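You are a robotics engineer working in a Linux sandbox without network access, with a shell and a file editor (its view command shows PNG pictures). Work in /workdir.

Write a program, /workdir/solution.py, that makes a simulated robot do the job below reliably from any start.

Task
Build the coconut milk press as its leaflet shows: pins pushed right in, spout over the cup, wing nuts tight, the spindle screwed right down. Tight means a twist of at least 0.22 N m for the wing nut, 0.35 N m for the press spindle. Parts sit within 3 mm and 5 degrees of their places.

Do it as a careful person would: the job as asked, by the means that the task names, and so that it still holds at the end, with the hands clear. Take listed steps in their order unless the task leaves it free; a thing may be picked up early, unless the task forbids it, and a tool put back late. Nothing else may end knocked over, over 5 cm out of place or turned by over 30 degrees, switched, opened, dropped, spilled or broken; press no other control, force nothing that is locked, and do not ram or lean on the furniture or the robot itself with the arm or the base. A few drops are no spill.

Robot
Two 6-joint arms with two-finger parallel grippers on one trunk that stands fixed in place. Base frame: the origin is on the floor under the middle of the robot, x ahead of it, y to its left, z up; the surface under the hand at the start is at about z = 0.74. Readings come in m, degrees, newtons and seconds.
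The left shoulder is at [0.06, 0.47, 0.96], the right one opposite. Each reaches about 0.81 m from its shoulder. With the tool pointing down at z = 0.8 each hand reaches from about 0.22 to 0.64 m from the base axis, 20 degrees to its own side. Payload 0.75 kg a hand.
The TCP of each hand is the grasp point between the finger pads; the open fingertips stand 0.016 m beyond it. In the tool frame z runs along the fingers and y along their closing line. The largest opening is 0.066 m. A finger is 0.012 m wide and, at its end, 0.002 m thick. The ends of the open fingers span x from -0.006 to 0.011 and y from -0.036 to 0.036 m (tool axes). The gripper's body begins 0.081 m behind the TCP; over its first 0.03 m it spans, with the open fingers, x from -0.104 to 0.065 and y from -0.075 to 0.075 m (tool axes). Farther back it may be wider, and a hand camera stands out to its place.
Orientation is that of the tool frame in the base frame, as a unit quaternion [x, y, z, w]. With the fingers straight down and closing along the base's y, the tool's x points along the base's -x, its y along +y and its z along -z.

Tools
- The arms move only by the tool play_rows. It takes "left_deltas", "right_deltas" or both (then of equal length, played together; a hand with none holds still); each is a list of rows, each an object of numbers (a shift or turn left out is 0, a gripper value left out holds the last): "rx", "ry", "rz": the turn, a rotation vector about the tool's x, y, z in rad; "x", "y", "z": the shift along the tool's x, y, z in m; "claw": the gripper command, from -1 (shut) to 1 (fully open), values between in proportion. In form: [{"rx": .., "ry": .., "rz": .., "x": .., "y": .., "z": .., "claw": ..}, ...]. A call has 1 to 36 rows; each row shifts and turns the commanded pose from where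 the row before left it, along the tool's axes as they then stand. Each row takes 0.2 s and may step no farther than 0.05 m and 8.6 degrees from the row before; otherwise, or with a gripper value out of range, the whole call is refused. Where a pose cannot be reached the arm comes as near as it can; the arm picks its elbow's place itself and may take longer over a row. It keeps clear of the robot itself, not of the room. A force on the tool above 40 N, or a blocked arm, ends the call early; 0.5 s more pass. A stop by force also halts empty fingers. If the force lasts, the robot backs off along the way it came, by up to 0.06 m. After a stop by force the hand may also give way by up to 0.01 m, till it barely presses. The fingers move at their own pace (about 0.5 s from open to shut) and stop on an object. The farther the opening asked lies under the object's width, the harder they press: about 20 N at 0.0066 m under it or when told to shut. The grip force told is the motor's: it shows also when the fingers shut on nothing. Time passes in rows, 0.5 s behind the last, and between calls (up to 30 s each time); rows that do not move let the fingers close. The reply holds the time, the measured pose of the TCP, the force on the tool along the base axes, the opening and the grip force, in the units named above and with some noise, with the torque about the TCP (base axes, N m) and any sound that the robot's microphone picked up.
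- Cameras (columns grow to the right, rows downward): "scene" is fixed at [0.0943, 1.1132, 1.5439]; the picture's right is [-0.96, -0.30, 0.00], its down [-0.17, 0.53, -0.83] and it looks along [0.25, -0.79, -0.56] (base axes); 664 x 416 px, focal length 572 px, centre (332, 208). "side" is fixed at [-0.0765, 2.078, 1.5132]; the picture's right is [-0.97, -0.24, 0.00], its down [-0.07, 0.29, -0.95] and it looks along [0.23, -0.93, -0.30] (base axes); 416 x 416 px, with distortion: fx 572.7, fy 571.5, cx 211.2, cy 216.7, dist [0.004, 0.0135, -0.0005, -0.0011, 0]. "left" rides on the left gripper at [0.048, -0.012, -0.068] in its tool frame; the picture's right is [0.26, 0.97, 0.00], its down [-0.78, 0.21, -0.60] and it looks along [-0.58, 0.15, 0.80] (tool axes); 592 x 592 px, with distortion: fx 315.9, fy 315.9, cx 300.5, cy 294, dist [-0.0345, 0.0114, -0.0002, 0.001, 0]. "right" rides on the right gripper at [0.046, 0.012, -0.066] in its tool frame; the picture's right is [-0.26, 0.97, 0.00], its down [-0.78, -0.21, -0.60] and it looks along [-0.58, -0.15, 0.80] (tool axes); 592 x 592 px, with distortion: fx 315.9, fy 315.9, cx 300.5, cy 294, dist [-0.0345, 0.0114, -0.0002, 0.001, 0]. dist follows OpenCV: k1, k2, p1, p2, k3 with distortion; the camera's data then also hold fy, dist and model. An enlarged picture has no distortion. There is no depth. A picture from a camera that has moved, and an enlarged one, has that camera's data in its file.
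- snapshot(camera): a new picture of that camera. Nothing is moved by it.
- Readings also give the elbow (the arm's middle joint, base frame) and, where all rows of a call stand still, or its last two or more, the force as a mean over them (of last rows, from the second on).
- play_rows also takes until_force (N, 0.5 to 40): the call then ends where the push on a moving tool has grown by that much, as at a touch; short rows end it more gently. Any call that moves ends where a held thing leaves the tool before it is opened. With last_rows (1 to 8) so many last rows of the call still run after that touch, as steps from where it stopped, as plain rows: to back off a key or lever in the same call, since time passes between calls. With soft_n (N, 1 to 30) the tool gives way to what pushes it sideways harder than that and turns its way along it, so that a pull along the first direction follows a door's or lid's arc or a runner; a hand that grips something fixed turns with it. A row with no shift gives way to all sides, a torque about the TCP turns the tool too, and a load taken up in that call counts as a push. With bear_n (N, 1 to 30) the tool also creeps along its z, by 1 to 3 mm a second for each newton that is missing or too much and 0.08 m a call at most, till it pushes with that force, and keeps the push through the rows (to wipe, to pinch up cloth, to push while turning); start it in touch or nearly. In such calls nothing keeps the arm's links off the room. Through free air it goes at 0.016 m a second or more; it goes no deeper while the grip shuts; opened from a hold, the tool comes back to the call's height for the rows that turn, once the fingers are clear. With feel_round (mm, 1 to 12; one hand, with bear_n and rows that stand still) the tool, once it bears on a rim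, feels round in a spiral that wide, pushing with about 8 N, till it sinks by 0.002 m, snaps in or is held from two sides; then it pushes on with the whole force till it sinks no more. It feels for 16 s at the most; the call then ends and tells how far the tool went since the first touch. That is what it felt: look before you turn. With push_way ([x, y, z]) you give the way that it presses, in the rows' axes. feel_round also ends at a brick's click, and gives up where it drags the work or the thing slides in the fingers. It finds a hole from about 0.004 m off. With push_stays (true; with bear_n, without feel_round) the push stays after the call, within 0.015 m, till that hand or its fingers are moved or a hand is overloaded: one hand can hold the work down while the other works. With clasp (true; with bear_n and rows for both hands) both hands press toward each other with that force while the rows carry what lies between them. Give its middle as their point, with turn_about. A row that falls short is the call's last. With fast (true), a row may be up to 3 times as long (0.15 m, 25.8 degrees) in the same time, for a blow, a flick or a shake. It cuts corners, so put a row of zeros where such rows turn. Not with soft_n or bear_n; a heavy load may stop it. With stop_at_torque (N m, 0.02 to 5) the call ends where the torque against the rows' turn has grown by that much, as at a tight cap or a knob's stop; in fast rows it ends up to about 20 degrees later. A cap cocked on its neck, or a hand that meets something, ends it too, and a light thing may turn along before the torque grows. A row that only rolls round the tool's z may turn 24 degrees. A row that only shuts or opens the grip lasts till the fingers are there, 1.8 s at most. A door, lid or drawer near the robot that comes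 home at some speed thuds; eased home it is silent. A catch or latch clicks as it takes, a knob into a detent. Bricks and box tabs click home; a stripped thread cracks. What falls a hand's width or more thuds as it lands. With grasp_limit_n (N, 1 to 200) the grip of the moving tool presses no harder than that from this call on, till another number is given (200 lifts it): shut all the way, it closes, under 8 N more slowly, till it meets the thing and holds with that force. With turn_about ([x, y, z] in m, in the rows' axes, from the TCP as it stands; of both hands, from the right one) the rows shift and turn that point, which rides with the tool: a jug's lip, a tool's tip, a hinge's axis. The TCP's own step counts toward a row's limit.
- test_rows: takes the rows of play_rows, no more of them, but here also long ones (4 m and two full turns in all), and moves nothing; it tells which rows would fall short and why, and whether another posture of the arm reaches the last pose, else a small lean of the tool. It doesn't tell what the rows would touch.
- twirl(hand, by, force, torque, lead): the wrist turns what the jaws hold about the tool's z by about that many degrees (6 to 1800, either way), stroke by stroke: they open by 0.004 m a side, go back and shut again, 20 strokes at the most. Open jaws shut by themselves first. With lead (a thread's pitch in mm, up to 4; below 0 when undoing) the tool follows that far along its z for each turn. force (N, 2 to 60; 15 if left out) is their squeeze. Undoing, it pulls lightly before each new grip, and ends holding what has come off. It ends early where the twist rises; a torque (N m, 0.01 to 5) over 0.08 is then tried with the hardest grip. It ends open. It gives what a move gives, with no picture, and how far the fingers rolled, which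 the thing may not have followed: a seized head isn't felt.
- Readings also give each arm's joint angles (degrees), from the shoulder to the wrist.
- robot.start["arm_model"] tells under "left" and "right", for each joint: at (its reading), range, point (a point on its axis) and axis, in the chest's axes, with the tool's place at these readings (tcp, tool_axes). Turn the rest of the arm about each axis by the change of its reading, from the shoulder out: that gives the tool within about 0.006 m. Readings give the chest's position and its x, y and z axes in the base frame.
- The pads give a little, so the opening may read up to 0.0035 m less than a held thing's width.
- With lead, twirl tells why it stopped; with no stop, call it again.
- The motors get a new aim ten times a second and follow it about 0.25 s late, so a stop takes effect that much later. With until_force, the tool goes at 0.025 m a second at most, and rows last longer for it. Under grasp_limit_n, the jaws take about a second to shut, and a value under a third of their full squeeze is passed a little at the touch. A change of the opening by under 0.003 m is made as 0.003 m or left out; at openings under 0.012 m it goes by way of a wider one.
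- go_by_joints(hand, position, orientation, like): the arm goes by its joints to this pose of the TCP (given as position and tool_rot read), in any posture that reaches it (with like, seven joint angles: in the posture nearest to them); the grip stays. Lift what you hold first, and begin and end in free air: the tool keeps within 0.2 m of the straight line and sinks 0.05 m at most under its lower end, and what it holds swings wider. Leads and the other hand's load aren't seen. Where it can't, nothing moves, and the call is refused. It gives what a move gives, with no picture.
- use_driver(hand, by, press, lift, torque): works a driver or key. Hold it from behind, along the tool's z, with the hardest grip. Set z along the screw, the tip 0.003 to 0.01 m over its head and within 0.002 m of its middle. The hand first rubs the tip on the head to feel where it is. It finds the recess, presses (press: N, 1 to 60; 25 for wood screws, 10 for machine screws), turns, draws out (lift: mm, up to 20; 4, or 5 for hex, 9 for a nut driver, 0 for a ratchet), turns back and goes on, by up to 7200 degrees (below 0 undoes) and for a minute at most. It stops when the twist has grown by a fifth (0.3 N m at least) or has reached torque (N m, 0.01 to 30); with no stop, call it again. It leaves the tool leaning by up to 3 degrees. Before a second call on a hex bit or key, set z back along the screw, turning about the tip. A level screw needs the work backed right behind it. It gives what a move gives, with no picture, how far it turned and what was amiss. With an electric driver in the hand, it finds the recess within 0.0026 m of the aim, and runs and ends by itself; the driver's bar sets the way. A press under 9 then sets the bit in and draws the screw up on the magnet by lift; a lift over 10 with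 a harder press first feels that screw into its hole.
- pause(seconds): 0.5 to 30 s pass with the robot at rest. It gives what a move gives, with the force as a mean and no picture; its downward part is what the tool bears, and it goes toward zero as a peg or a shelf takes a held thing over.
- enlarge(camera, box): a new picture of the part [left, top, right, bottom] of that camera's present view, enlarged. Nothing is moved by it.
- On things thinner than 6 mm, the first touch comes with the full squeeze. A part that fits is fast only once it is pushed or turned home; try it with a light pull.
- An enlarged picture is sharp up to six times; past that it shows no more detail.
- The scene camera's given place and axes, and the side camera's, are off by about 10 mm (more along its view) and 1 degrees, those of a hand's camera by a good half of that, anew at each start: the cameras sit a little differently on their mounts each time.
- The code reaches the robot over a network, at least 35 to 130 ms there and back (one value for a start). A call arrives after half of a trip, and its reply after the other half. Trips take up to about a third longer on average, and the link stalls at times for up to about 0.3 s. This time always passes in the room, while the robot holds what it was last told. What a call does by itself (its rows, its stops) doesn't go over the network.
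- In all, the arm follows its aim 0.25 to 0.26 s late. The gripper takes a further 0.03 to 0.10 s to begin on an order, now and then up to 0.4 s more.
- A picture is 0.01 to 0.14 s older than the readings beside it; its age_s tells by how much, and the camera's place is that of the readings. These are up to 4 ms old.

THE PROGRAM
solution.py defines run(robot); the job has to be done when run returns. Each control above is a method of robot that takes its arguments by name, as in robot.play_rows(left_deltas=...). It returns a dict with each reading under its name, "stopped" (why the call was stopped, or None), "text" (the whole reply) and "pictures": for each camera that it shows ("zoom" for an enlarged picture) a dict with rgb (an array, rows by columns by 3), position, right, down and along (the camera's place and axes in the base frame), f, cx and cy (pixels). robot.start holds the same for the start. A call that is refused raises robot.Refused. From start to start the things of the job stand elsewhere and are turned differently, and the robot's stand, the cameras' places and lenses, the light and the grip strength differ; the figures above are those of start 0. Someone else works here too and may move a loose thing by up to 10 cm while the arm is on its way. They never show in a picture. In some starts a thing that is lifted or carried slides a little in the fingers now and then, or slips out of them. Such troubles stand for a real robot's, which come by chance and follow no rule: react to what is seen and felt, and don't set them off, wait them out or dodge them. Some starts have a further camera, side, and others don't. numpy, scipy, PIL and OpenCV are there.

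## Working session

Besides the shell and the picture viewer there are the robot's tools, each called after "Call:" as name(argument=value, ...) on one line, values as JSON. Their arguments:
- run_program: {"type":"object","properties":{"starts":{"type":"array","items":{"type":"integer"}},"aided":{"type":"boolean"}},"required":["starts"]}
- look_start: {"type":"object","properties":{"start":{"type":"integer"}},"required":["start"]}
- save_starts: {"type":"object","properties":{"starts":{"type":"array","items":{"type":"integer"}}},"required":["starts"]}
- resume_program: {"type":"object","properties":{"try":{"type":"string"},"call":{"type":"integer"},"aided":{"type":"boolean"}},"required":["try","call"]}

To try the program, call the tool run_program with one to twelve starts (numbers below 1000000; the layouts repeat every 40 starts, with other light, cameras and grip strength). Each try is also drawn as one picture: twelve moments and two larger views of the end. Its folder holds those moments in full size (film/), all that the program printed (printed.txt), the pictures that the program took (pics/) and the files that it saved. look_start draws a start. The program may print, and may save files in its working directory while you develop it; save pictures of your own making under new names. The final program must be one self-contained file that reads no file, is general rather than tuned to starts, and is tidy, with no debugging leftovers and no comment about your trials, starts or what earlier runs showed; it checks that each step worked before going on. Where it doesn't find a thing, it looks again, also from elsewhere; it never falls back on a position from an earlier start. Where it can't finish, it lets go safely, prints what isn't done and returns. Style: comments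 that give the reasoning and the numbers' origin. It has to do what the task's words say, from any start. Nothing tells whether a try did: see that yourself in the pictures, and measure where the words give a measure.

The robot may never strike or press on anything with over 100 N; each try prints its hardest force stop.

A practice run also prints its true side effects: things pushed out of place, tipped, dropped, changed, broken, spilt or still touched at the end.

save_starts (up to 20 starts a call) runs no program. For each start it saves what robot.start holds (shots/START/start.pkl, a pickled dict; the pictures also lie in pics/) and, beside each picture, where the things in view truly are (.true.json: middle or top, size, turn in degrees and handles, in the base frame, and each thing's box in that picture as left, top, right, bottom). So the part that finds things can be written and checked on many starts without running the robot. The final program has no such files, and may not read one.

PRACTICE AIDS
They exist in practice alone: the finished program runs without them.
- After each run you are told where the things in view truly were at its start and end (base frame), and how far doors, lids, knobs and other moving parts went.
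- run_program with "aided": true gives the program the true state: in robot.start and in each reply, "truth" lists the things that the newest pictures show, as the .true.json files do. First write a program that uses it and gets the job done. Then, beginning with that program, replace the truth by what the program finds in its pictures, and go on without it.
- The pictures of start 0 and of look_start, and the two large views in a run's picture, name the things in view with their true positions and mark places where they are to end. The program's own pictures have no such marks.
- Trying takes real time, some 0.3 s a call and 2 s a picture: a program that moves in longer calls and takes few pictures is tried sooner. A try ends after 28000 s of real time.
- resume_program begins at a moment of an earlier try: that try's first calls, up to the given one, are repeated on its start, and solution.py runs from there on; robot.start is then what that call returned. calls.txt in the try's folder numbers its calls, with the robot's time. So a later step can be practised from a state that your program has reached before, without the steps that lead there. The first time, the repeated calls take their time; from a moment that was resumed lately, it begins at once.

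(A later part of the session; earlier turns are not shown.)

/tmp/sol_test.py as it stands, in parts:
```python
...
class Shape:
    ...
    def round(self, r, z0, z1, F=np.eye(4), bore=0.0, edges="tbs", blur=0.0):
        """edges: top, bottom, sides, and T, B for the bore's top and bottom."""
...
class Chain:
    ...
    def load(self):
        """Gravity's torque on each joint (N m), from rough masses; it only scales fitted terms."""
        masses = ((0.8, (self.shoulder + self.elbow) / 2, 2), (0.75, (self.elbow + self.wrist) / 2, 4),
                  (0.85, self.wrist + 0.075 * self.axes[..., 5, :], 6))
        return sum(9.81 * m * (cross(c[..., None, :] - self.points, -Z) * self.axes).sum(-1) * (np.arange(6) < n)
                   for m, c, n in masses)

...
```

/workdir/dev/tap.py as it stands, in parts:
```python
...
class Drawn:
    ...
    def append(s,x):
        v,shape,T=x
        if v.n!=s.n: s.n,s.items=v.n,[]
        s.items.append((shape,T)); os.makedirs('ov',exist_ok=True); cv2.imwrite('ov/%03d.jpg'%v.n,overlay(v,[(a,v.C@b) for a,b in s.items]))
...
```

```bash
cd /workdir; cat mont.py | head -30; cat > dev/mo <<'E'
#!/usr/bin/env python
# mo OUT RUN n1 n2 ... : montage of overlays (rN = raw view)
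import sys,cv2,pickle,numpy as np,os
out,run=sys.argv[1:3]; ims=[]; S=int(os.environ.get('S',400))
for a in sys.argv[3:]:
    if a[0]=='@': run=a[1:]; continue
    n=int(a.lstrip('r')); p='/workdir/runs/%s/ov/%03d.jpg'%(run,n)
    im=cv2.imread(p) if a[0]!='r' and os.path.exists(p) else cv2.imdecode(pickle.load(open('/workdir/runs/%s/vw/%03d.pkl'%(run,n),'rb'))['png'],1)[...,::-1].copy()
    im=cv2.resize(im,(S,S),interpolation=cv2.INTER_AREA); cv2.putText(im,run[4:]+' '+a,(4,14),0,.5,(0,0,255),1); ims.append(im)
c=min(len(ims),1200//S); ims+=[0*ims[0]]*(-len(ims)%c)
cv2.imwrite('/workdir/v/%s.png'%out,np.vstack([np.hstack(ims[i:i+c]) for i in range(0,len(ims),c)]))
E
chmod +x dev/mo; dev/mo o4 035_start15 177 178 179 r179 180 r176; cat src/55_eyes.py
```

```text
import sys, cv2, numpy as np
def mont(files, out, cols=2, rot=False, size=None, label=True):
    ims=[]
    for f in files:
        im=cv2.imread(f) if isinstance(f,str) else f
        if rot: im=np.ascontiguousarray(im[::-1,::-1])
        if size: 
            s=size/max(im.shape[:2]); im=cv2.resize(im,None,fx=s,fy=s,interpolation=cv2.INTER_AREA if s<1 else cv2.INTER_CUBIC)
        if label and isinstance(f,str):
            im=im.copy(); t=f.split('/'); t=(t[-3] if len(t)>2 else '')+'/'+t[-1]
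            cv2.putText(im,t,(3,12),0,0.4,(0,255,255),1)
        ims.append(im)
    h=max(i.shape[0] for i in ims); w=max(i.shape[1] for i in ims)
    rows=(len(ims)+cols-1)//cols
    M=np.zeros((rows*h,cols*w,3),np.uint8)
    for k,i in enumerate(ims):
        M[k//cols*h:k//cols*h+i.shape[0],k%cols*w:k%cols*w+i.shape[1]]=i
    cv2.imwrite(out,M)
if __name__=="__main__":
    import argparse
    a=argparse.ArgumentParser(); a.add_argument('out'); a.add_argument('files',nargs='+'); a.add_argument('-c',type=int,default=2); a.add_argument('-r',action='store_true'); a.add_argument('-s',type=int)
    a=a.parse_args(); mont(a.files,a.out,a.c,a.r,a.s)


# ---------------------------------------------------------------- looking and measuring

SIGHT = unit([-0.24, 0, 0.97])  # the middle of what a hand's camera sees beside its fingers (tool axes)


class Eyes:
    """Aims the hand cameras, calibrates the arms by them, and measures where things are."""

    def __init__(self, rig):
        self.rig = rig
        self.sightings = []  # (arm, readings, pose in the camera, covariance, spell), of the base
        self.drawn = []
        self.spell = 0       # counts the places where the base has stood

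    def look(self, arm, point=None, radius=0.0):
        """An undistorted picture of the ball round a point, or of the camera's whole view."""
        whole = View(arm.lens, arm.T @ arm.mount)
        size = whole.limit[0] + 1
        middle, side = np.full(2, size / 2), size
        if point is not None:
            middle, depth = whole.project(point)
            side = np.clip(2 * radius * whole.f * norm(point - whole.eye) / depth ** 2, size / 6, size)
        corner = np.clip(middle - side / 2, 0, size - side)
        reply = self.rig.call("enlarge", camera=arm.name, box=[int(v) for v in (*corner, *(corner + side))])
        picture = reply["pictures"]["zoom"]
        # The arm may have crept on since its last reading; the picture tells where it is now.
        q = joints_for(arm.shoulder, told_place(picture) @ inv(arm.told_mount))
        if np.abs(q - arm.q).max() < 2 * DEG:
            arm.q = q
        view = View(picture, arm.T @ arm.mount)
        view.arm, view.q = arm, arm.q
        view.blinds = arm.blinds()[:1] + self.rig.other(arm).blinds()
        return view

    def blinds(self, thing):
        """The things that may hide this one."""
        return [(t.shape, t.T, -0.3 * MM) for t in self.rig.things if t is not thing and t.kind.balls is not None]

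    def unhidden(self, arm, q, things, point, radius):
        """The least share of each thing's edges near the point that the camera would see."""
        view = View(arm.lens, arm.chain(q).T @ arm.mount)
        view.blinds = arm.blinds(q)[:1] + self.rig.other(arm).blinds()
        shares = []
        for thing in things:
            points, seen = thing.shape.edges_from(carry(inv(thing.T), view.eye))
            points = carry(thing.T, points[seen])
            points = points[norm(points - point, axis=1) < radius][::3]
            shares.append(view.sees(points, blinds=self.blinds(thing)).sum() / (len(points) + 1))
        return min(shares, default=1.0)

    def watch(self, arms, point, radius, distance, slope, things=(), dislike=None):
        """Take a picture of the ball round a point, from about this distance and slope (degrees
        over the table), with whichever arm does that best. dislike(arm, postures, directions
        toward the camera) adds to the cost of the viewpoints."""
        rig, options = self.rig, []
        slopes, headings, fars = np.array(list(itertools.product(
            np.arange(15, 90, 12) * DEG, np.arange(0, 360, 15) * DEG, (0.8, 1, 1.3, 1.7, 2.2)))).T
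        toward = np.column_stack([np.cos(slopes) * np.cos(headings), np.cos(slopes) * np.sin(headings), np.sin(slopes)])
        rolls = spin(np.arange(8) * np.pi / 4, 0, 1) @ frame(SIGHT, Y)[:3, :3].T
        R = (spin(headings, 0, 1) @ spin(-np.pi / 2 - slopes, 2, 0))[:, None] @ rolls
        for arm in arms:
            T = np.tile(np.eye(4), R.shape[:2] + (1, 1))
            T[..., :3, :3] = R
            T[..., :3, 3] = (point + toward * (distance * fars)[:, None])[:, None] - R @ arm.mount[:3, 3]
            q = arm.posture(T)
            cost = (0.4 * strain(q) + np.nan_to_num(np.abs(q - arm.q) @ [0.3, 0.3, 0.2, 0.15, 0.15, 0.1])
                    + (1.5 * np.abs(np.log(fars)) + ((slopes / DEG - slope) / 30) ** 2)[:, None])
            if dislike:
                cost = cost + np.nan_to_num(dislike(arm, q, toward[:, None]))
            # A first sieve: the fingertips, the rail's ends and the case on the gripper's back.
            outposts = np.array([[0, 0, 0, 15], [0, 70, -94, 15], [0, -70, -94, 15], [-78, 0, -127, 31]]) * MM
            cost[rig.room(placed(T, outposts), arm=rig.other(arm)) < MARGIN] = np.inf
            best = np.arange(len(q)), cost.argmin(1)  # one roll for each place of the camera
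            q, cost = q[best], cost[best]
            order = [i for i in np.argsort(cost)[:100] if np.isfinite(cost[i])]
            if order:
                clear = rig.room(arm.balls(q[order]), arm=rig.other(arm)) > MARGIN
                options += [(cost[i], arm, q[i]) for i, ok in zip(order, clear) if ok]
            eye = (arm.T @ arm.mount)[:3, 3]
            if angle(point - eye, arm.T[:3, :3] @ SIGHT) + np.arctan2(radius, norm(point - eye)) < 22 * DEG:
                # It may as well stay where it is.
                cost = 1.5 * abs(np.log(norm(point - eye) / distance)) + ((90 - angle(eye - point, Z) / DEG - slope) / 30) ** 2
                options.append((cost - 0.3 + (dislike(arm, arm.q, unit(eye - point)) if dislike else 0), arm, None))
        rated = []
        for cost, arm, q in sorted(options, key=lambda o: o[0])[:60]:
            if len(rated) >= 3 and cost > sorted(r[0] for r in rated)[0]:
                break
            rated.append((cost + 5 * (1 - self.unhidden(arm, q, things, point, radius)), arm, q))
        for _, arm, q in sorted(rated, key=lambda r: r[0])[:6]:
            if q is None or rig.route(arm, q) is not None:
                if q is not None:
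                    rig.travel(arm, q)
                return self.look(arm, point, radius)
        raise Trouble("no camera can be brought to look there")

    def find_mount(self, arm):
        """The camera sits differently on its mount each time; the fingers in its picture tell how."""
        arm.grip(WIDEST)
        view = self.look(arm)
        view.C, view.blinds = arm.mount, []
        prior, fingers = Fit(np.eye(4), spread(6, 0.6)), fingers_shape(arm.opening)
        fit = refine(view, fingers, locate(view, fingers, [prior], tries=150, keep=6).T, prior, reach=8)
        if fit.score > 0.5:
            arm.mount = inv(fit.T) @ arm.mount
        arm.first_mount = arm.mount

    def sighted(self, view, fit):
        """Note where the base shows in a view, and fit the arms' errors to all such notes."""
        eye = lever(carry(fit.T, BASE.shape.middle) - view.eye)
        cov = fit.cov + eye @ spread(0.4, 0.15) @ eye.T  # what the arm's model leaves unexplained
        self.sightings.append((view.arm, view.q, inv(view.C) @ fit.T, cov, self.spell))
        return self.calibrate()

    def calibrate(self):
        """Least squares for each arm's joint offsets, sag and camera mount, and for the places of the
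        base, which lies flat on the table. Gives its last place and how ill the last note fits."""
        arms, middle = self.rig.arms, BASE.shape.middle
        # Spreads before any picture: offsets, sag for each N m, the mount after find_mount.
        spreads = np.r_[np.array([1.5, 1.5, 1.5, 3, 3, 3]) * DEG, np.array([1e-3, 0.1, 0.1, 1e-3, 0.5, 1e-3]) * DEG,
                        [0.4 * MM] * 3, [0.2 * DEG] * 3]
        spreads = np.r_[spreads, spreads, np.full(3 * (self.spell + 1), 10.0)]
        x, places = np.zeros(len(spreads)), {}
        for _ in range(7):
            for arm, own in zip(arms, x[:36].reshape(2, 18)):
                arm.offsets, arm.sag, arm.mount = own[:6], own[6:12], arm.first_mount @ pose(rot(own[15:]), own[12:15])
            information, pull = np.diag(spreads ** -2.0), -x / spreads ** 2
            for arm, q, seen, cov, spell in self.sightings:
                chain = arm.chain(q)
                C = chain.T @ arm.mount
                T = C @ seen
                if spell not in places:
                    places[spell] = pose(rot(heading(T[:3, 0]) * Z), (*T[:2, 3], TABLE))
                miss = change(T, places[spell], middle)
                J, i, j = np.zeros((6, len(x))), 18 * arms.index(arm), 36 + 3 * spell
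                joints = chain.jacobian(carry(T, middle))
                J[:, i:i + 18] = np.hstack([joints, joints * chain.load(),
                                            lever(carry(T, middle) - C[:3, 3]) @ np.kron(np.eye(2), C[:3, :3])])
                J[[0, 1, 5], [j, j + 1, j + 2]] = -1
                weight = np.linalg.inv(cov)
                misfit = miss @ weight @ miss
                weight /= 1 + misfit / 30 * (_ > 2)  # a wrong note must not bend the rest
                information += J.T @ weight @ J
                pull += J.T @ weight @ miss
            step = np.linalg.solve(information, pull)
            x[:36] += step[:36]
            for spell, T in places.items():
                dx, dy, yaw = step[36 + 3 * spell:][:3]
                places[spell] = nudged(T, np.array([dx, dy, 0, 0, 0, yaw]), carry(T, middle))
        self.doubt = np.linalg.inv(information)
        return places[self.spell], misfit

    def camera_doubt(self, view):
        """Covariance of a view's pose, about its eye, as far as the calibration has got."""
        arm, chain = view.arm, view.arm.chain(view.q)
        joints, i = chain.jacobian(view.eye), 18 * self.rig.arms.index(arm)
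        J = np.hstack([joints, joints * chain.load(), np.kron(np.eye(2), view.C[:3, :3])])
        return J @ self.doubt[i:i + 18, i:i + 18] @ J.T + spread(0.7, 0.2)


class Gauge:
    """A Kalman filter for the poses of a few things near a point, fed with pictures.

    The working arm is taken as exact, so that what is left of its error goes into the poses of the
    things that it is to reach. Each picture adds its camera's pose as a further unknown.
    """

    def __init__(self, eyes, arm, point, doubts, watched=None):
        """doubts gives a covariance for each thing, relative to its anchor; anchors come first.
        Those that aren't watched only follow the others."""
        self.eyes, self.arm, self.point, self.things = eyes, arm, point, list(doubts)
        self.scores = {thing: 0.0 for thing in watched or doubts}
        inherits = np.eye(len(doubts))
        for i, thing in enumerate(doubts):
            while isinstance(thing := thing.anchor, Thing):
                inherits[i] += [t is thing for t in doubts]
        A = np.kron(inherits, np.eye(6)) @ block_diag(*(lever(point - thing.middle) for thing in doubts))
        self.first = self.P = A @ block_diag(*doubts.values()) @ A.T

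    def take(self, view):
        to_point = lever(self.point - view.eye)
        camera = spread(0.3, 0.08) if view.arm is self.arm else spread(2, 0.4)
        P = block_diag(self.P, to_point @ camera @ to_point.T)
        for i, thing in enumerate(self.things):
            if thing not in self.scores:
                continue
            H = np.kron(np.eye(len(self.things) + 1)[i] - np.eye(len(self.things) + 1)[-1], np.eye(6))
            H = lever(thing.middle - self.point) @ H
            prior = Fit(thing.T, H @ P @ H.T)
            fit = locate(view, thing.shape, [prior], self.eyes.blinds(thing), tries=60)
            if fit.score < 0.55 * thing.kind.clarity:  # it may have moved since the last picture
                own = np.zeros_like(P)
                own[6 * i:6 * i + 6, 6 * i:6 * i + 6] = self.first[6 * i:6 * i + 6, 6 * i:6 * i + 6] * 2
                wider = Fit(thing.T, H @ (P + own) @ H.T)
                other = locate(view, thing.shape, [wider], self.eyes.blinds(thing), tries=120, keep=5)
                if other.score > max(fit.score + 0.1, 0.55 * thing.kind.clarity):
                    P, prior, fit = P + own, wider, other
            score = fit.score / thing.kind.clarity
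            print('      v%d %s %s %.2f share %.2f' % (view.n, view.arm.name, thing.name, score, fit.share), change(prior.T, fit.T, thing.shape.middle) / np.repeat([MM, DEG], 3))
            self.eyes.drawn.append((view, thing.shape, inv(view.C) @ fit.T))
            if score < 0.45:
                continue
            self.scores[thing] = max(self.scores[thing], score)
            # The shapes are true to about 0.15 mm, which blurs above all the distance got from them.
            sight = (thing.middle - view.eye) * (0.003 + 0.15 * MM / thing.shape.size)
            floor = spread(0.1, 0.1) + block_diag(np.outer(sight, sight), np.zeros((3, 3)))
            firm, firmer = np.linalg.inv(prior.cov), np.linalg.inv(fit.cov)
            soften = np.linalg.inv(np.eye(6) + (firmer - firm) @ floor)
            cov = np.linalg.inv(firm + soften @ (firmer - firm))
            gain = P @ H.T @ firm
            steps = (gain @ cov @ soften @ firmer @ change(prior.T, fit.T, thing.shape.middle)).reshape(-1, 6)
            P = P + gain @ (cov - prior.cov) @ gain.T
            for other, T in zip(self.things, [nudged(t.T, step, self.point) for t, step in zip(self.things, steps)]):
                other.T = T
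            view.C = nudged(view.C, steps[-1], self.point)
        self.P = P[:-6, :-6]

    def doubt(self, a, b, way):
        """The largest standard deviation of a's place against b's, and its direction. Along the
        direction 'way' it counts half."""
        H = np.kron([(t is a) - (t is b) for t in self.things], np.eye(6))[:3]
        H = (np.eye(3) - 0.5 * np.outer(way, way)) @ H
        values, vectors = np.linalg.eigh(H @ self.P @ H.T)
        return np.sqrt(values[-1]), vectors[:, -1]

    def narrow(self, a, b, way, radius, enough, arms):
        """Take pictures across the direction of most doubt till a's place against b's is known."""
        for _ in range(3):
            doubt, direction = self.doubt(a, b, way)
            print('     doubt %.2f' % (doubt / MM), direction)
            if doubt < enough:
                break
            self.take(self.eyes.watch(arms, self.point, radius, 0.22 + radius, 35, [a, b],
                                      lambda arm, q, toward: 4 * (toward @ direction) ** 2 + 3 * np.maximum(toward @ way + 0.2, 0)))
        return self.doubt(a, b, way)[0]
```

View /workdir/v/o4.png

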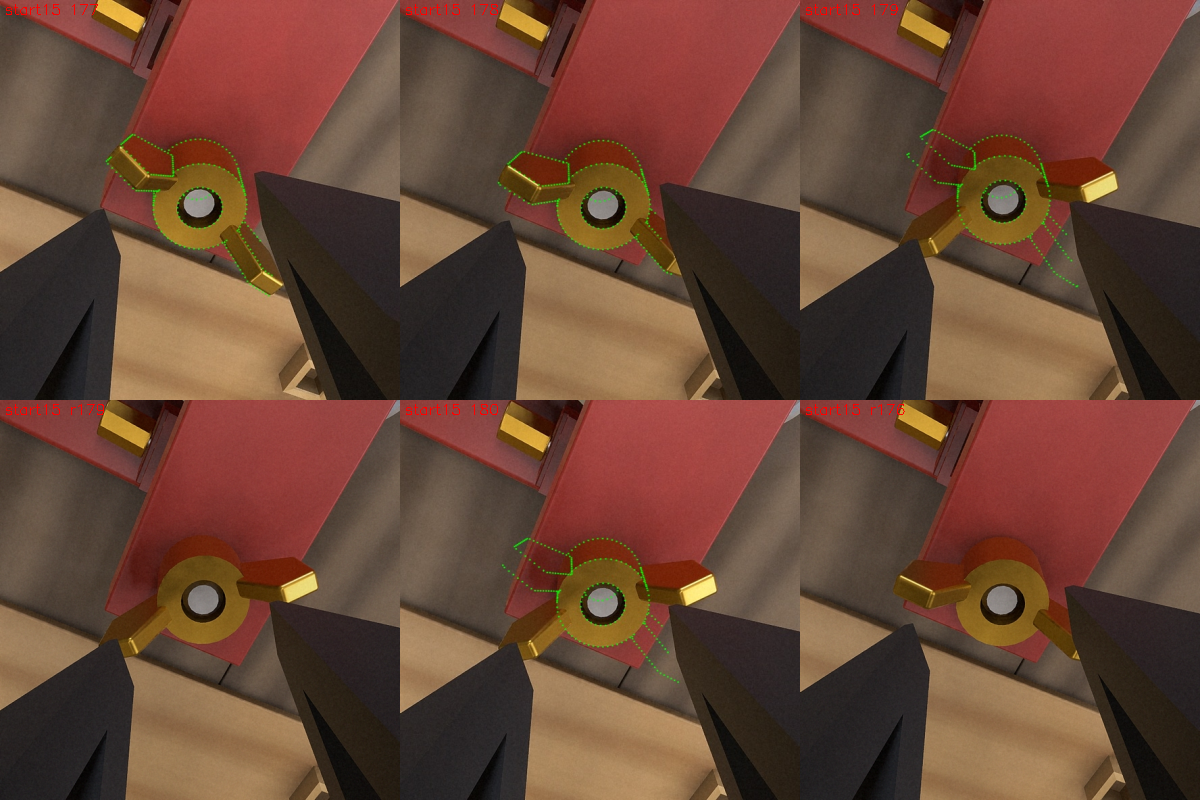

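```bash
cd /workdir; export OMP_NUM_THREADS=1 OPENBLAS_NUM_THREADS=1; python - <<'E'
import pickle,numpy as np
np.set_printoptions(precision=2,suppress=True,linewidth=200)
D=pickle.load(open('runs/035_start15/data.pkl','rb'))
idx=[i for i,d in enumerate(D) if d[0]>761]
last=[i for i in idx if D[i][1]=='enlarge']
for i in idx:
    c,m,a=D[i]
    if 822<=c<=850: print(c,m,np.degrees(a[1][0][5]).round(1),np.degrees(a[1][1]),a[1][2],a[1][3])
E
sed -n 835,850p runs/035_start15/calls.txt | cut -c1-200; dev/lg 035_start15 "^## left nut" "^## right nut" | tail -32
```

```text
822 enlarge 103.3 [ 53.08  36.76  55.24  -1.31  82.76 102.7 ] [-3.6 -3.2 -2.9] [ 0.06 -0.01  0.  ]
823 play_rows 49.3 [53.02 36.9  59.52 -1.29 78.37 49.1 ] [1.2 1.2 2.6] [-0.01  0.05 -0.07]
824 play_rows 120.0 [ 53.48  37.26  59.43  -1.51  78.25 119.  ] [3.4 3.7 1.5] [0.   0.03 0.11]
825 play_rows 103.5 [ 53.16  37.04  55.9   -1.32  82.53 103.1 ] [ 0.2  0.4 -3.7] [ 0.02 -0.07 -0.09]
826 enlarge 103.5 [ 53.16  37.04  55.9   -1.32  82.53 103.1 ] [ 0.2  0.4 -3.7] [ 0.02 -0.07 -0.09]
827 play_rows -105.9 [  53.12   36.97   58.64   -1.59   78.85 -106.4 ] [3.2 5.7 2.1] [-0.05 -0.01 -0.09]
828 play_rows 120.0 [ 53.99  36.85  59.76  -0.9   77.78 118.6 ] [ 1.9  5.3 -1.4] [-0.07  0.02  0.14]
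829 play_rows 103.1 [ 52.98  36.73  56.    -1.21  82.19 102.4 ] [-0.9 -1.2 -3.6] [ 0.07  0.01 -0.06]
830 enlarge 103.1 [ 52.98  36.73  56.    -1.21  82.19 102.4 ] [-0.9 -1.2 -3.6] [ 0.07  0.01 -0.06]
831 play_rows 44.5 [52.99 36.58 58.81 -1.4  78.72 44.1 ] [ 3.1  2.2 13.2] [ 0.03  0.26 -0.04]
832 play_rows 120.0 [ 53.67  37.09  59.71  -1.31  77.91 118.8 ] [-4.  -3.1 -0.2] [ 0.08 -0.06  0.12]
833 play_rows 103.3 [ 52.89  37.03  56.01  -1.3   82.25 102.8 ] [-1.4  0.3 -3.2] [ 0.03 -0.07 -0.08]
834 enlarge 103.3 [ 52.89  37.03  56.01  -1.3   82.25 102.8 ] [-1.4  0.3 -3.2] [ 0.03 -0.07 -0.08]
835 play_rows -113.7 [  52.9    36.62   58.74   -1.4    78.78 -114.  ] [5.7 6.8 5. ] [ 0.03  0.09 -0.03]
836 play_rows 120.0 [ 53.36  36.28  59.53  -1.32  78.24 118.7 ] [-1.3 -2.2  1.6] [ 0.   -0.1   0.12]
837 play_rows 103.2 [ 53.3   36.78  55.91  -1.4   82.42 102.9 ] [-6.  -8.5 -2.2] [ 0.04  0.01 -0.08]
838 enlarge 103.2 [ 53.3   36.78  55.91  -1.4   82.42 102.9 ] [-6.  -8.5 -2.2] [ 0.04  0.01 -0.08]
839 play_rows -119.8 [  53.27   37.5    59.08   -1.51   78.47 -120.  ] [1.9 1.7 2.1] [-0.02  0.01 -0.05]
840 play_rows 120.0 [ 53.78  37.67  59.44  -1.21  77.96 118.6 ] [-3.3 -1.6 -0.9] [-0.01 -0.05  0.13]
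841 play_rows 103.1 [ 53.1   37.32  55.7   -1.4   82.24 102.6 ] [ 0.1 -0.1 -3.7] [0.08 0.02 0.04]
842 enlarge 103.1 [ 53.1   37.32  55.7   -1.4   82.24 102.6 ] [ 0.1 -0.1 -3.7] [0.08 0.02 0.04]
843 play_rows -116.6 [  53.     37.18   58.96   -1.6    78.56 -116.6 ] [5.3 6.2 2. ] [-0.04  0.04 -0.08]
844 play_rows 120.0 [ 53.71  37.07  59.62  -1.1   77.94 118.8 ] [ 2.3  4.3 -0.7] [-0.04  0.    0.14]
845 play_rows 103.3 [ 53.22  36.93  56.21  -1.19  81.95 103.2 ] [-1.3 -2.  -2.9] [ 0.1  -0.02 -0.07]
846 enlarge 103.3 [ 53.22  36.93  56.21  -1.19  81.95 103.2 ] [-1.3 -2.  -2.9] [ 0.1  -0.02 -0.07]
847 play_rows -122.5 [  53.06   36.93   59.25   -1.31   78.08 -122.8 ] [3.9 4.3 1.9] [-0.03  0.04 -0.11]
848 play_rows 120.0 [ 53.75  36.92  59.84  -1.12  77.38 118.8 ] [2.9 7.8 0.3] [-0.06 -0.04  0.19]
849 play_rows 103.3 [ 53.08  36.82  56.26  -1.21  81.7  103.  ] [ 1.3  4.2 -2. ] [-0.01  0.1  -0.09]
850 enlarge 103.3 [ 53.08  36.82  56.26  -1.21  81.7  103.  ] [ 1.3  4.2 -2. ] [-0.01  0.1  -0.09]
835 1483.7 s play_rows
836 1491.5 s play_rows
837 1492.6 s play_rows
838 1492.7 s enlarge
839 1496.0 s play_rows
840 1503.4 s play_rows
841 1505.1 s play_rows
842 1505.2 s enlarge
843 1508.3 s play_rows
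844 1516.0 s play_rows
845 1517.4 s play_rows
846 1517.5 s enlarge
847 1520.8 s play_rows
848 1528.3 s play_rows
849 1529.7 s play_rows
850 1529.8 s enlarge
 stroke [-2.52 -0.55 -1.58] twist 0.10
 z 928.8
 stroke [-3.19 1.05 -1.34] twist 0.09
 z 928.1
 stroke [-2.17 1.6 -1.13] twist 0.13
 z 927.7
 stroke [-2.88 1.25 -1.94] twist 0.14
 z 927.1
 stroke [-2.02 0.67 -1.72] twist 0.10
 z 926.4
 stroke [-3.83 0.73 -1.74] twist 0.12
 z 925.9
 stroke [-3.12 0.91 -1.85] twist 0.10
 z 925.1
 stroke [-2.62 1.81 -1.3 ] twist 0.08
 z 924.4
 stroke [-2.74 0.1 -2.6 ] twist 0.12
 z 924.0
 stroke [-3.17 0.87 -1.72] twist 0.10
 z 923.4
 stroke [-2.32 1.64 -2.42] twist 0.11
 z 922.8
 stroke [-2.93 2.25 -0.22] twist 0.15
 z 922.1
 STOP 751 stopped in row 11 (left hand): the torque grew by the amount asked; the commanded pose is now the measured one
 roll 10 twist 0.26
 roll 17 twist 0.53
 roll 19 twist 0.59
 stroke [-1.02 1.08 -0.53] twist 0.15
 z 921.9
 inspect wing nut score 0.83 [ 0.04 -0.01 -0.57 0.29 -0.13 0. ]
== checkpoint leftnut call 761 t 1723
```

```bash
cd /workdir; dev/lg 035_start20 "^## left nut" | head -40; echo ......; dev/lg 035_start16 "^## tow" "^## cup" | head -60;  dev/lg 035_start16 "^## crosshead" | head -20
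```

```text
## left nut
left nut plan 2.73 False ('right', ([ 0., 0., 19.]), 41.5, 0, 0, ([ 0.43, -0.3 , 0.76])) 6.7s
 v121 hover 0.71 [-0.85 2.01 -0.75 -0.52 -0.4 -0.15]
 width 40.7 of 41.5 [ 0.44 -0.46 0.72 -0.04 -0.02 -0.18]
 v123 close wing nut 0.84 [ 432.96 -294.04 753.84] tilt 91
 put down 0.84 [ 1.41 -0.08 0.63 -1.11 0.51 -0.34]
left nut plan 2.91 False ('right', ([ 0., 0., 19.]), 41.5, 1, 0, ([ 0.43, -0.3 , 0.76])) 6.0s
 v124 hover 0.75 [-0.58 -0.41 0.3 1.75 -0.01 0.23]
 width 40.7 of 41.5 [-0.24 -0.27 -0.03 -0.02 0.1 0.06]
 v126 close wing nut 0.82 [ 430.74 -292.14 753.78] tilt 90
 put down 0.82 [ 0.04 0.93 -0.46 -0.25 0.22 0.29]
left nut plan 2.74 False ('right', ([ 0., 0., 19.]), 41.5, 0, 0, ([ 0.43, -0.3 , 0.76])) 6.0s
 v127 hover 0.71 [-0.26 0.31 -0.58 -1.2 1.07 0.17]
 width 40.7 of 41.5 [-0.36 0.7 0.94 0.13 0.3 0.14]
 v129 close wing nut 0.84 [ 432.65 -293.49 753.68] tilt 89
 put down 0.84 [ 1.19 -0.01 -0.99 0.85 0.38 0.33]
left nut plan 2.82 False ('right', ([ 0., 0., 19.]), 41.5, 1, 0, ([ 0.43, -0.3 , 0.76])) 6.5s
 v130 hover 0.70 [-0.66 0.16 -0.17 -1.82 1.19 -0.02]
 width 40.7 of 41.5 [ 0.21 0.76 0.81 0.14 -0.04 0.22]
 v132 close wing nut 0.84 [ 430.14 -292.28 753.96] tilt 91
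 put down 0.84 [ 0.94 0.08 0.18 -1.81 0. -0.35]
Trouble: the wing nut doesn't come to lie within reach.
left nut plan 2.89 False ('right', ([ 0., 0., 19.]), 41.5, 2, 0, ([ 0.43, -0.3 , 0.76])) 6.0s
 v133 hover 0.75 [-0.12 -0.45 0.02 1.96 0.5 0.22]
 width 40.7 of 41.5 [-0.44 -0.38 0.54 -0.28 0.02 0.06]
 v135 close wing nut 0.84 [ 429.31 -291.24 753.89] tilt 91
 put down 0.84 [-0.32 1.22 0.29 -1.92 0.22 -0.43]
left nut plan 2.92 False ('right', ([ 0., 0., 19.]), 41.5, 2, 0, ([ 0.43, -0.3 , 0.76])) 6.0s
 v136 hover 0.75 [-0.19 -0.61 0.02 1.94 0.37 0.17]
 width 40.7 of 41.5 [ 0.7 0.28 0.73 0.03 -0.03 -0.01]
 v138 close wing nut 0.83 [ 430.33 -291.41 753.51] tilt 89
 put down 0.83 [ 0.08 1.08 -0.56 0.29 -0.08 0.34]
left nut plan 2.87 False ('right', ([ 0., 0., 19.]), 41.5, 1, 0, ([ 0.43, -0.3 , 0.76])) 6.2s
 v139 hover 0.69 [-0.63 0.29 -0.49 -1.78 1.23 0.07]
 width 40.7 of 41.5 [-0.62 -0.88 1.02 -0.07 0.01 -0.01]
 v141 close wing nut 0.82 [ 432.43 -292.44 753.65] tilt 91
 put down 0.82 [ 1.11 -0.05 0.28 -1.61 0.59 -0.52]
left nut plan 2.93 False ('right', ([0. , 0. , 6.65]), 13.3, 5, 0, ([ 0.43, -0.23, 0.76])) 6.2s
 v142 hover 0.70 [-1.48 1.7 -1.39 1.21 0.21 -0.49]
 width 12.5 of 13.3 [ 0.54 0.21 0.74 -0.07 0.18 0.13]
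......
## tow
tow 69.42656945926103 ('left', ([0.02, 0.04, 0.05]), ([0.4 , 0.07]), (9.305184880104214), ['pin'])
 v37 hover 0.84 [-0.12 1.3 0.89 -1.8 -0.13 0.33]
 width 13.4 of 14.3 [-0.3 0.09 1.59 -0.08 0.06 -0.12]
 v39 close pin 0.82 [ 344.29 -109.13 755.98] tilt 89
 put down 0.82 [-0.38 -0.18 0. 0.84 -1.18 0.17]
tow 69.42656945926103 ('left', ([0.02, 0.04, 0.05]), ([0.4 , 0.07]), (9.305184880104214), [])
 v40 hover 0.73 [ 0.19 -0.49 -0.01 -0.25 -0.06 -0.13]
 width 22.1 of 21.5 [-1.83 0.92 -1.22 0.28 0.4 0.22]
 STOP 101 stopped in row 11 (left hand): the arm was blocked; the commanded pose is now the measured one
left score 0.78 [ 5.57 -2.84 -0.25 -0.19 -0.04 -0.28]
right score 0.74 [ 0.31 -0.39 -0.72 0.18 -0.1 0.24]
left score 0.78 [ 0.41 -0.26 0.1 -0.19 0.04 -0.05]
tow 56.42529847553851 ('left', ([0.02, 0.04, 0.05]), ([0.39, 0.06]), (5.9059124771181635), [])
 v44 hover 0.75 [ 0.28 -0.17 0.01 -0.16 -0.19 -0.1 ]
 width 22.0 of 21.5 [-1.24 1.13 -1.53 0.2 0.12 0.12]
 STOP 121 stopped in row 11 (left hand): the arm was blocked; the commanded pose is now the measured one
left score 0.68 [10.99 2.63 -0.21 -0.21 0.15 0.17]
right score 0.67 [-0.09 0.74 -0.9 0.24 -0.27 0.06]
left score 0.65 [ 0.1 -1.35 -0.15 -0.05 -0.1 -0.03]
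tow 47.418426287703106 ('left', ([0.02, 0.04, 0.05]), ([0.39, 0.07]), (7.572042543248121), [])
 v48 hover 0.75 [-0.65 -0.84 0.43 -0.25 -0.12 -0.06]
 width 21.8 of 21.5 [-0.88 1. -1. -0. 0.2 0.28]
 STOP 141 stopped in row 10 (left hand): the arm was blocked; the commanded pose is now the measured one
left score 0.69 [ 9.15 1.98 0.87 -0.4 -0.09 0.07]
right score 0.71 [ 1.46 1.8 0.5 0.4 -0.13 0.07]
left score 0.68 [-0.83 -2.02 0.28 -0.3 -0.09 -0.26]
tow 39.66630633741626 ('left', ([0.02, 0.04, 0.05]), ([0.39, 0.06]), (5.716535403717719), [])
 v52 hover 0.77 [ 0.33 -1.07 -0.12 -0.32 0.17 -0.17]
 width 21.6 of 21.5 [ 0.18 0.15 -1.38 -0.07 -0.12 -0.16]
 STOP 163 stopped in row 10 (left hand): the arm was blocked; the commanded pose is now the measured one
left score 0.74 [ 7.18 1.96 0.03 -0.22 0.02 0.44]
right score 0.77 [-0.85 0.31 1.08 0.26 0.03 0.37]
left score 0.62 [ 0.45 1.05 0.09 -0.03 -0.08 0.03]
tow 34.64341288437861 ('left', ([0.02, 0.04, 0.05]), ([0.39, 0.07]), (6.483711855429952), [])
 v56 hover 0.79 [ 0.27 0.12 -0.11 -0.24 0.11 -0.13]
 width 21.8 of 21.5 [-0.9 0.82 -1.4 0.34 -0.18 0.06]
 STOP 182 stopped in row 10 (left hand): the arm was blocked; the commanded pose is now the measured one
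left score 0.65 [11.07 2.38 -0.91 -0.36 -0.3 0.35]
right score 0.72 [-2.4 -0.06 0.29 0.08 0.04 0.06]
left score 0.65 [1.06 2.73 1.4 0.11 0.01 0.12]
tow 29.533404403954073 ('left', ([0.02, 0.04, 0.05]), ([0.4 , 0.06]), (7.483129851978115), [])
 v60 hover 0.79 [ 0.41 -0.52 0.13 -0.26 0.1 -0.13]
 width 21.6 of 21.5 [-0.4 0.65 -0.99 0.14 0.16 0.09]
 STOP 201 stopped in row 8 (left hand): the arm was blocked; the commanded pose is now the measured one
left score 0.72 [-4.48 -7.66 -0.75 -0.45 0.06 -0.06]
right score 0.74 [-0.69 0.27 -0.07 0.11 0.07 0.07]
left score 0.79 [ 0.35 0.8 0.14 -0.22 -0.07 -0.07]
== checkpoint tow call 211 t 373
## crosshead
crosshead plan 1.24 False ('right', ([0., 0., 9.]), 34, 0, 0, ([ 0.41, -0.16, 0.75])) 2.3s
 v122 hover 0.91 [-0.47 0.02 1.01 -0.38 -0.12 -0.01]
 width 33.7 of 34.0 [ 0.74 -0.21 1.71 -0.02 0.11 0.19]
 v124 close crosshead 0.95 [ 413.14 -159.17 760.68] tilt 0
 put down 0.95 [-0.5 0.23 -1.06 0.02 0.37 0.04]
crosshead plan 1.17 False ('right', ([0., 0., 9.]), 34, 0, 0, ([ 0.41, -0.16, 0.75])) 2.5s
 v125 hover 0.87 [-0.19 -0.44 0.55 -0.32 0.33 -0.03]
 width 33.7 of 34.0 [-0.22 -0.05 1.63 -0.22 0.15 -0.34]
 v127 close crosshead 0.95 [ 413.12 -160.35 760.8 ] tilt 0
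 put down 0.95 [-0.63 0.35 -0.53 0.19 0.25 0.17]
crosshead plan 1.14 False ('right', ([0., 0., 9.]), 34, 0, 0, ([ 0.41, -0.16, 0.75])) 2.4s
 v128 hover 0.86 [ 0.15 -0.1 0.29 -0.19 0.02 -0.02]
 width 33.7 of 34.0 [-0.43 -0.32 1.12 -0.05 0.31 -0.5 ]
 v130 close crosshead 0.95 [ 413.21 -159.9 760.9 ] tilt 0
 put down 0.95 [-0.83 0.5 -0.54 0.1 0.44 0.11]
crosshead plan 1.12 False ('right', ([0., 0., 9.]), 34, 0, 0, ([ 0.41, -0.16, 0.75])) 2.3s
 v131 hover 0.86 [-0.21 -0.28 -0.39 0.09 0.17 0.12]
 width 33.7 of 34.0 [-0.48 -0.37 -0.65 -0.41 0.16 0.08]
 v133 close crosshead 0.94 [ 414.06 -160.24 760.88] tilt 0
```

```bash
cd /workdir; for s in 15 17 18 19 20 21 22; do echo "--- $s"; dev/lg 035_start$s "^## tow" "^## cup" | grep -v "score\|hover\|width\|close\|put down" | cut -c1-125; done
```

```text
--- 15
## tow
tow 78.09326792598011 ('right', ([-0.11, -0.03, 0.02]), ([ 0.39, -0.04]), (1.9292156760849815), ['pin'])
tow 78.09326792598011 ('right', ([-0.11, -0.03, 0.02]), ([ 0.39, -0.04]), (1.9292156760849815), [])
 STOP 93 stopped in row 11 (right hand): the held thing left the tool; the commanded pose is now the measured one
tow 58.45121134399957 ('right', ([-0.12, 0.02, 0.02]), ([0.39, 0.03]), (2.1887798418074973), [])
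 STOP 118 stopped in row 10 (right hand): the arm was blocked; the commanded pose is now the measured one
tow 44.72886086236928 ('left', ([-0.04, 0. , 0.05]), ([0.39, 0.03]), (2.285820620680689), [])
 behind [-17.4 -8.05 -0. ] [-11.55 3.18 -4. ] [20. -2.5 3.3] 0.002661638226076124
 behind [-13.08 -7.83 -0. ] [-14.16 1.97 -4. ] [21.91 -1. 4.26] 0.002627761842881049
 behind [-4.79 -6.35 -0. ] [-16.12 0.79 -4. ] [18.88 3.24 4.58] 0.002251334146569972
tow 3.0239020963701777 ('right', ([ 0. , -0.08, 0.03]), ([0.39, 0.03]), (1.7645436834815946), [])
 behind [-1.02 -0.8 0. ] [-9.53 2.27 0. ] [16.1 2.6 -4.1] -0.0027403009363118347
tow 2.0148826742360972 None
== checkpoint tow call 169 t 340
--- 17
## tow
tow 38.29292185369349 ('left', ([-0.04, 0. , 0.05]), ([0.39, 0.03]), (3.0632518559889297), [])
 STOP 91 stopped in row 10 (left hand): the arm was blocked; the commanded pose is now the measured one
tow 26.13466982655268 ('left', ([0.04, 0.02, 0.05]), ([0.39, 0.03]), (1.9630283667616504), [])
 STOP 111 stopped in row 12 (left hand): the arm was blocked (hand on something outside); the commanded pose is now the 
tow 15.531283209037015 ('left', ([0.04, 0.02, 0.05]), ([0.39, 0.03]), (2.1620975939588942), [])
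 STOP 130 stopped in row 11 (left hand): the arm was blocked; the commanded pose is now the measured one
tow 10.387575762817063 ('left', ([0.04, 0.02, 0.05]), ([0.39, 0.02]), (2.299501336908848), [])
 STOP 149 stopped in row 9 (left hand): the arm was blocked; the commanded pose is now the measured one
tow 10.191087066821332 ('left', ([0.04, 0.02, 0.05]), ([0.39, 0.02]), (2.1763293236299157), [])
 STOP 169 stopped in row 9 (left hand): the arm was blocked; the commanded pose is now the measured one
tow 9.843674203893046 ('left', ([0.04, 0. , 0.05]), ([0.39, 0.03]), (2.200540073671611), [])
 STOP 192 stopped in row 9 (left hand): the arm was blocked; the commanded pose is now the measured one
tow 8.19477168795438 ('left', ([0.04, 0. , 0.05]), ([0.39, 0.03]), (1.8688366311772924), [])
 behind [-6.8 -7.87 -0. ] [-11.1 -4.02 -4. ] [19.2 1.1 1.1] 0.0005265856520807466
 behind [-3.02 -5.58 -0. ] [-12.12 -5.2 -4. ] [ 7.92 15.34 7.41] 0.000448047062459378
== checkpoint tow call 225 t 374
--- 18
## tow
tow 102.50859494786822 ('right', ([ 0.04, -0.02, 0.05]), ([0.41, 0.03]), (5.2947780607734405), [])
 STOP 91 stopped in row 10 (right hand): the arm was blocked; the commanded pose is now the measured one
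tow 81.55968761820684 ('right', ([-0.12, 0.02, 0.02]), ([ 0.41, -0.03]), (4.753638780216451), [])
 STOP 112 stopped in row 13 (right hand): the arm was blocked; the commanded pose is now the measured one
tow 48.493201088276805 ('right', ([ 0.04, -0.02, 0.05]), ([0.41, 0.02]), (5.1803428120314345), [])
 STOP 134 stopped in row 8 (right hand): the arm was blocked; the commanded pose is now the measured one
tow 42.49799241959742 ('right', ([-0.04, 0.02, 0.05]), ([0.41, 0.02]), (4.991319753293612), [])
 STOP 156 stopped in row 9 (right hand): the arm was blocked; the commanded pose is now the measured one
tow 36.44907547472883 ('right', ([ 0.04, -0.02, 0.05]), ([0.41, 0.03]), (4.938480161163533), [])
 STOP 178 stopped in row 8 (right hand): the arm was blocked; the commanded pose is now the measured one
tow 35.041670703735186 ('right', ([ 0.04, -0.02, 0.05]), ([0.41, 0.01]), (5.001111512335798), [])
 STOP 198 stopped in row 8 (right hand): the arm was blocked; the commanded pose is now the measured one
tow 31.70386732134143 ('right', ([-0.04, 0.02, 0.05]), ([0.41, 0.03]), (4.691883781332562), [])
 STOP 222 stopped in row 8 (right hand): the arm was blocked; the commanded pose is now the measured one
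== checkpoint tow call 232 t 389
--- 19
## tow
tow 105.17420821187211 ('left', ([-0.04, 0. , 0.05]), ([0.41, 0.03]), (4.69218281695574), [])
 behind [-17.39 -16.43 0. ] [-11.94 1.15 -4. ] [19.4 1.8 0. ] -0.0009443587431863243
 behind [ -5.09 -12.58 0. ] [-14.12 -0.91 -4. ] [16.96 5.97 2.58] -0.0005931742565058462
 STOP 75 stopped in row 4 (left hand): the arm was blocked; the commanded pose is now the measured one
tow 7.139115356276339 ('right', ([ 0. , -0.08, 0.03]), ([0.41, 0.03]), (4.690728442684662), [])
 behind [0.8 4.51 0. ] [-4.83 -8.65 0. ] [ 9.8 13.2 -0.2] -0.0009318015817546543
tow 3.9177805005038517 None
== checkpoint tow call 104 t 200
--- 20
## tow
tow 71.34702875048535 ('left', ([0.02, 0.04, 0.05]), ([0.39, 0.03]), (2.400356984877168), [])
 STOP 92 stopped in row 15 (left hand): the arm was blocked; the commanded pose is now the measured one
tow 40.38323252230625 ('left', ([0.02, 0.04, 0.05]), ([0.39, 0.03]), (2.106184952020235), [])
 STOP 113 stopped in row 13 (left hand): the arm was blocked; the commanded pose is now the measured one
tow 24.558122364210355 ('left', ([0.02, 0.04, 0.05]), ([0.39, 0.03]), (1.7835738426383583), [])
 STOP 133 stopped in row 13 (left hand): the arm was blocked; the commanded pose is now the measured one
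tow 14.026514994021415 ('left', ([-0.04, 0. , 0.05]), ([0.39, 0.03]), (2.160774228904268), [])
 STOP 154 stopped in row 12 (left hand): the arm was blocked; the commanded pose is now the measured one
tow 8.474473367475689 ('left', ([-0.04, 0. , 0.05]), ([0.39, 0.03]), (2.02511653870821), [])
 behind [-9.41 -5.91 -0. ] [-10.76 -5.22 -4. ] [16.4 3.4 2.9] 2.7377046708854103e-05
 behind [-5.02 -3.97 -0. ] [-12.18 -6.11 -4. ] [11.93 14.42 8.99] 6.443453222515494e-05
tow 3.279724926401717 None
== checkpoint tow call 185 t 367
--- 21
## tow
tow 42.64652687094668 ('right', ([0.04, 0. , 0.05]), ([0.39, 0.03]), (2.1179214756172025), [])
 STOP 71 stopped in row 10 (right hand): the arm was blocked; the commanded pose is now the measured one
tow 29.01975401478196 ('right', ([-0.04, 0.02, 0.05]), ([ 0.39, -0.03]), (2.019831789912075), [])
 behind [-15.38 12.47 -0. ] [-11.07 -3.67 -4. ] [17.3 4.7 2.6] 0.0006306617845028839
 behind [-13.73 12.65 -0. ] [-13.37 -1.8 -4. ] [19.49 0.39 5.26] 0.000505178724763522
 STOP 93 stopped in row 4 (right hand): the arm was blocked; the commanded pose is now the measured one
tow 5.92152883363382 ('left', ([0. , 0.08, 0.03]), ([ 0.39, -0.03]), (1.9474181462595495), [])
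 behind [ 3.33 -4.8 0. ] [-8.13 3.87 0. ] [11.8 -6.2 -1.5] -0.0059616517672350655
tow 1.5545778055909603 None
== checkpoint tow call 122 t 245
--- 22
## tow
tow 60.02746891842581 ('right', ([ 0.04, -0.02, 0.05]), ([ 0.39, -0.03]), (1.813562509151936), [])
 STOP 87 stopped in row 13 (right hand): the held thing left the tool; the commanded pose is now the measured one
tow 33.837628223555484 ('right', ([ 0.02, -0.04, 0.05]), ([ 0.39, -0.02]), (2.6686471407245285), [])
 STOP 111 stopped in row 17 (right hand): the arm was blocked; the commanded pose is now the measured one
tow 12.117355601626606 ('right', ([-0. , -0.04, 0.05]), ([ 0.39, -0.04]), (2.543670068077023), [])
 behind [-6.33 6.5 0. ] [-11.05 1.09 -4. ] [18.2 3.4 0.3] -6.761967240465072e-05
 behind [-6.25 6.37 0. ] [-12. 2.06 -4. ] [16.53 -2.91 4.3 ] -0.00018361443782188847
 behind [-6.14 6.31 0. ] [-12.94 3.02 -4. ] [14.17 -8.68 4.64] -0.00016222679632693637
 behind [-5.86 6.11 0. ] [-13.86 3.97 -4. ] [ 12.68 -11.62 5.65] -0.00016907786637676558
 behind [-4.56 5.85 -0. ] [-14.74 4.88 -4. ] [17.98 -7.95 6.29] 4.1282420513377716e-05
tow 4.016152483097993 ('right', ([ 0. , -0.08, 0.03]), ([ 0.39, -0.03]), (2.0430215358625574), [])
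 behind [-2.43 1.32 0. ] [-6.32 9.7 0. ] [ 6. -11.5 1. ] -0.0012008692597865744
tow 2.663512692979644 None
== checkpoint tow call 165 t 304
```

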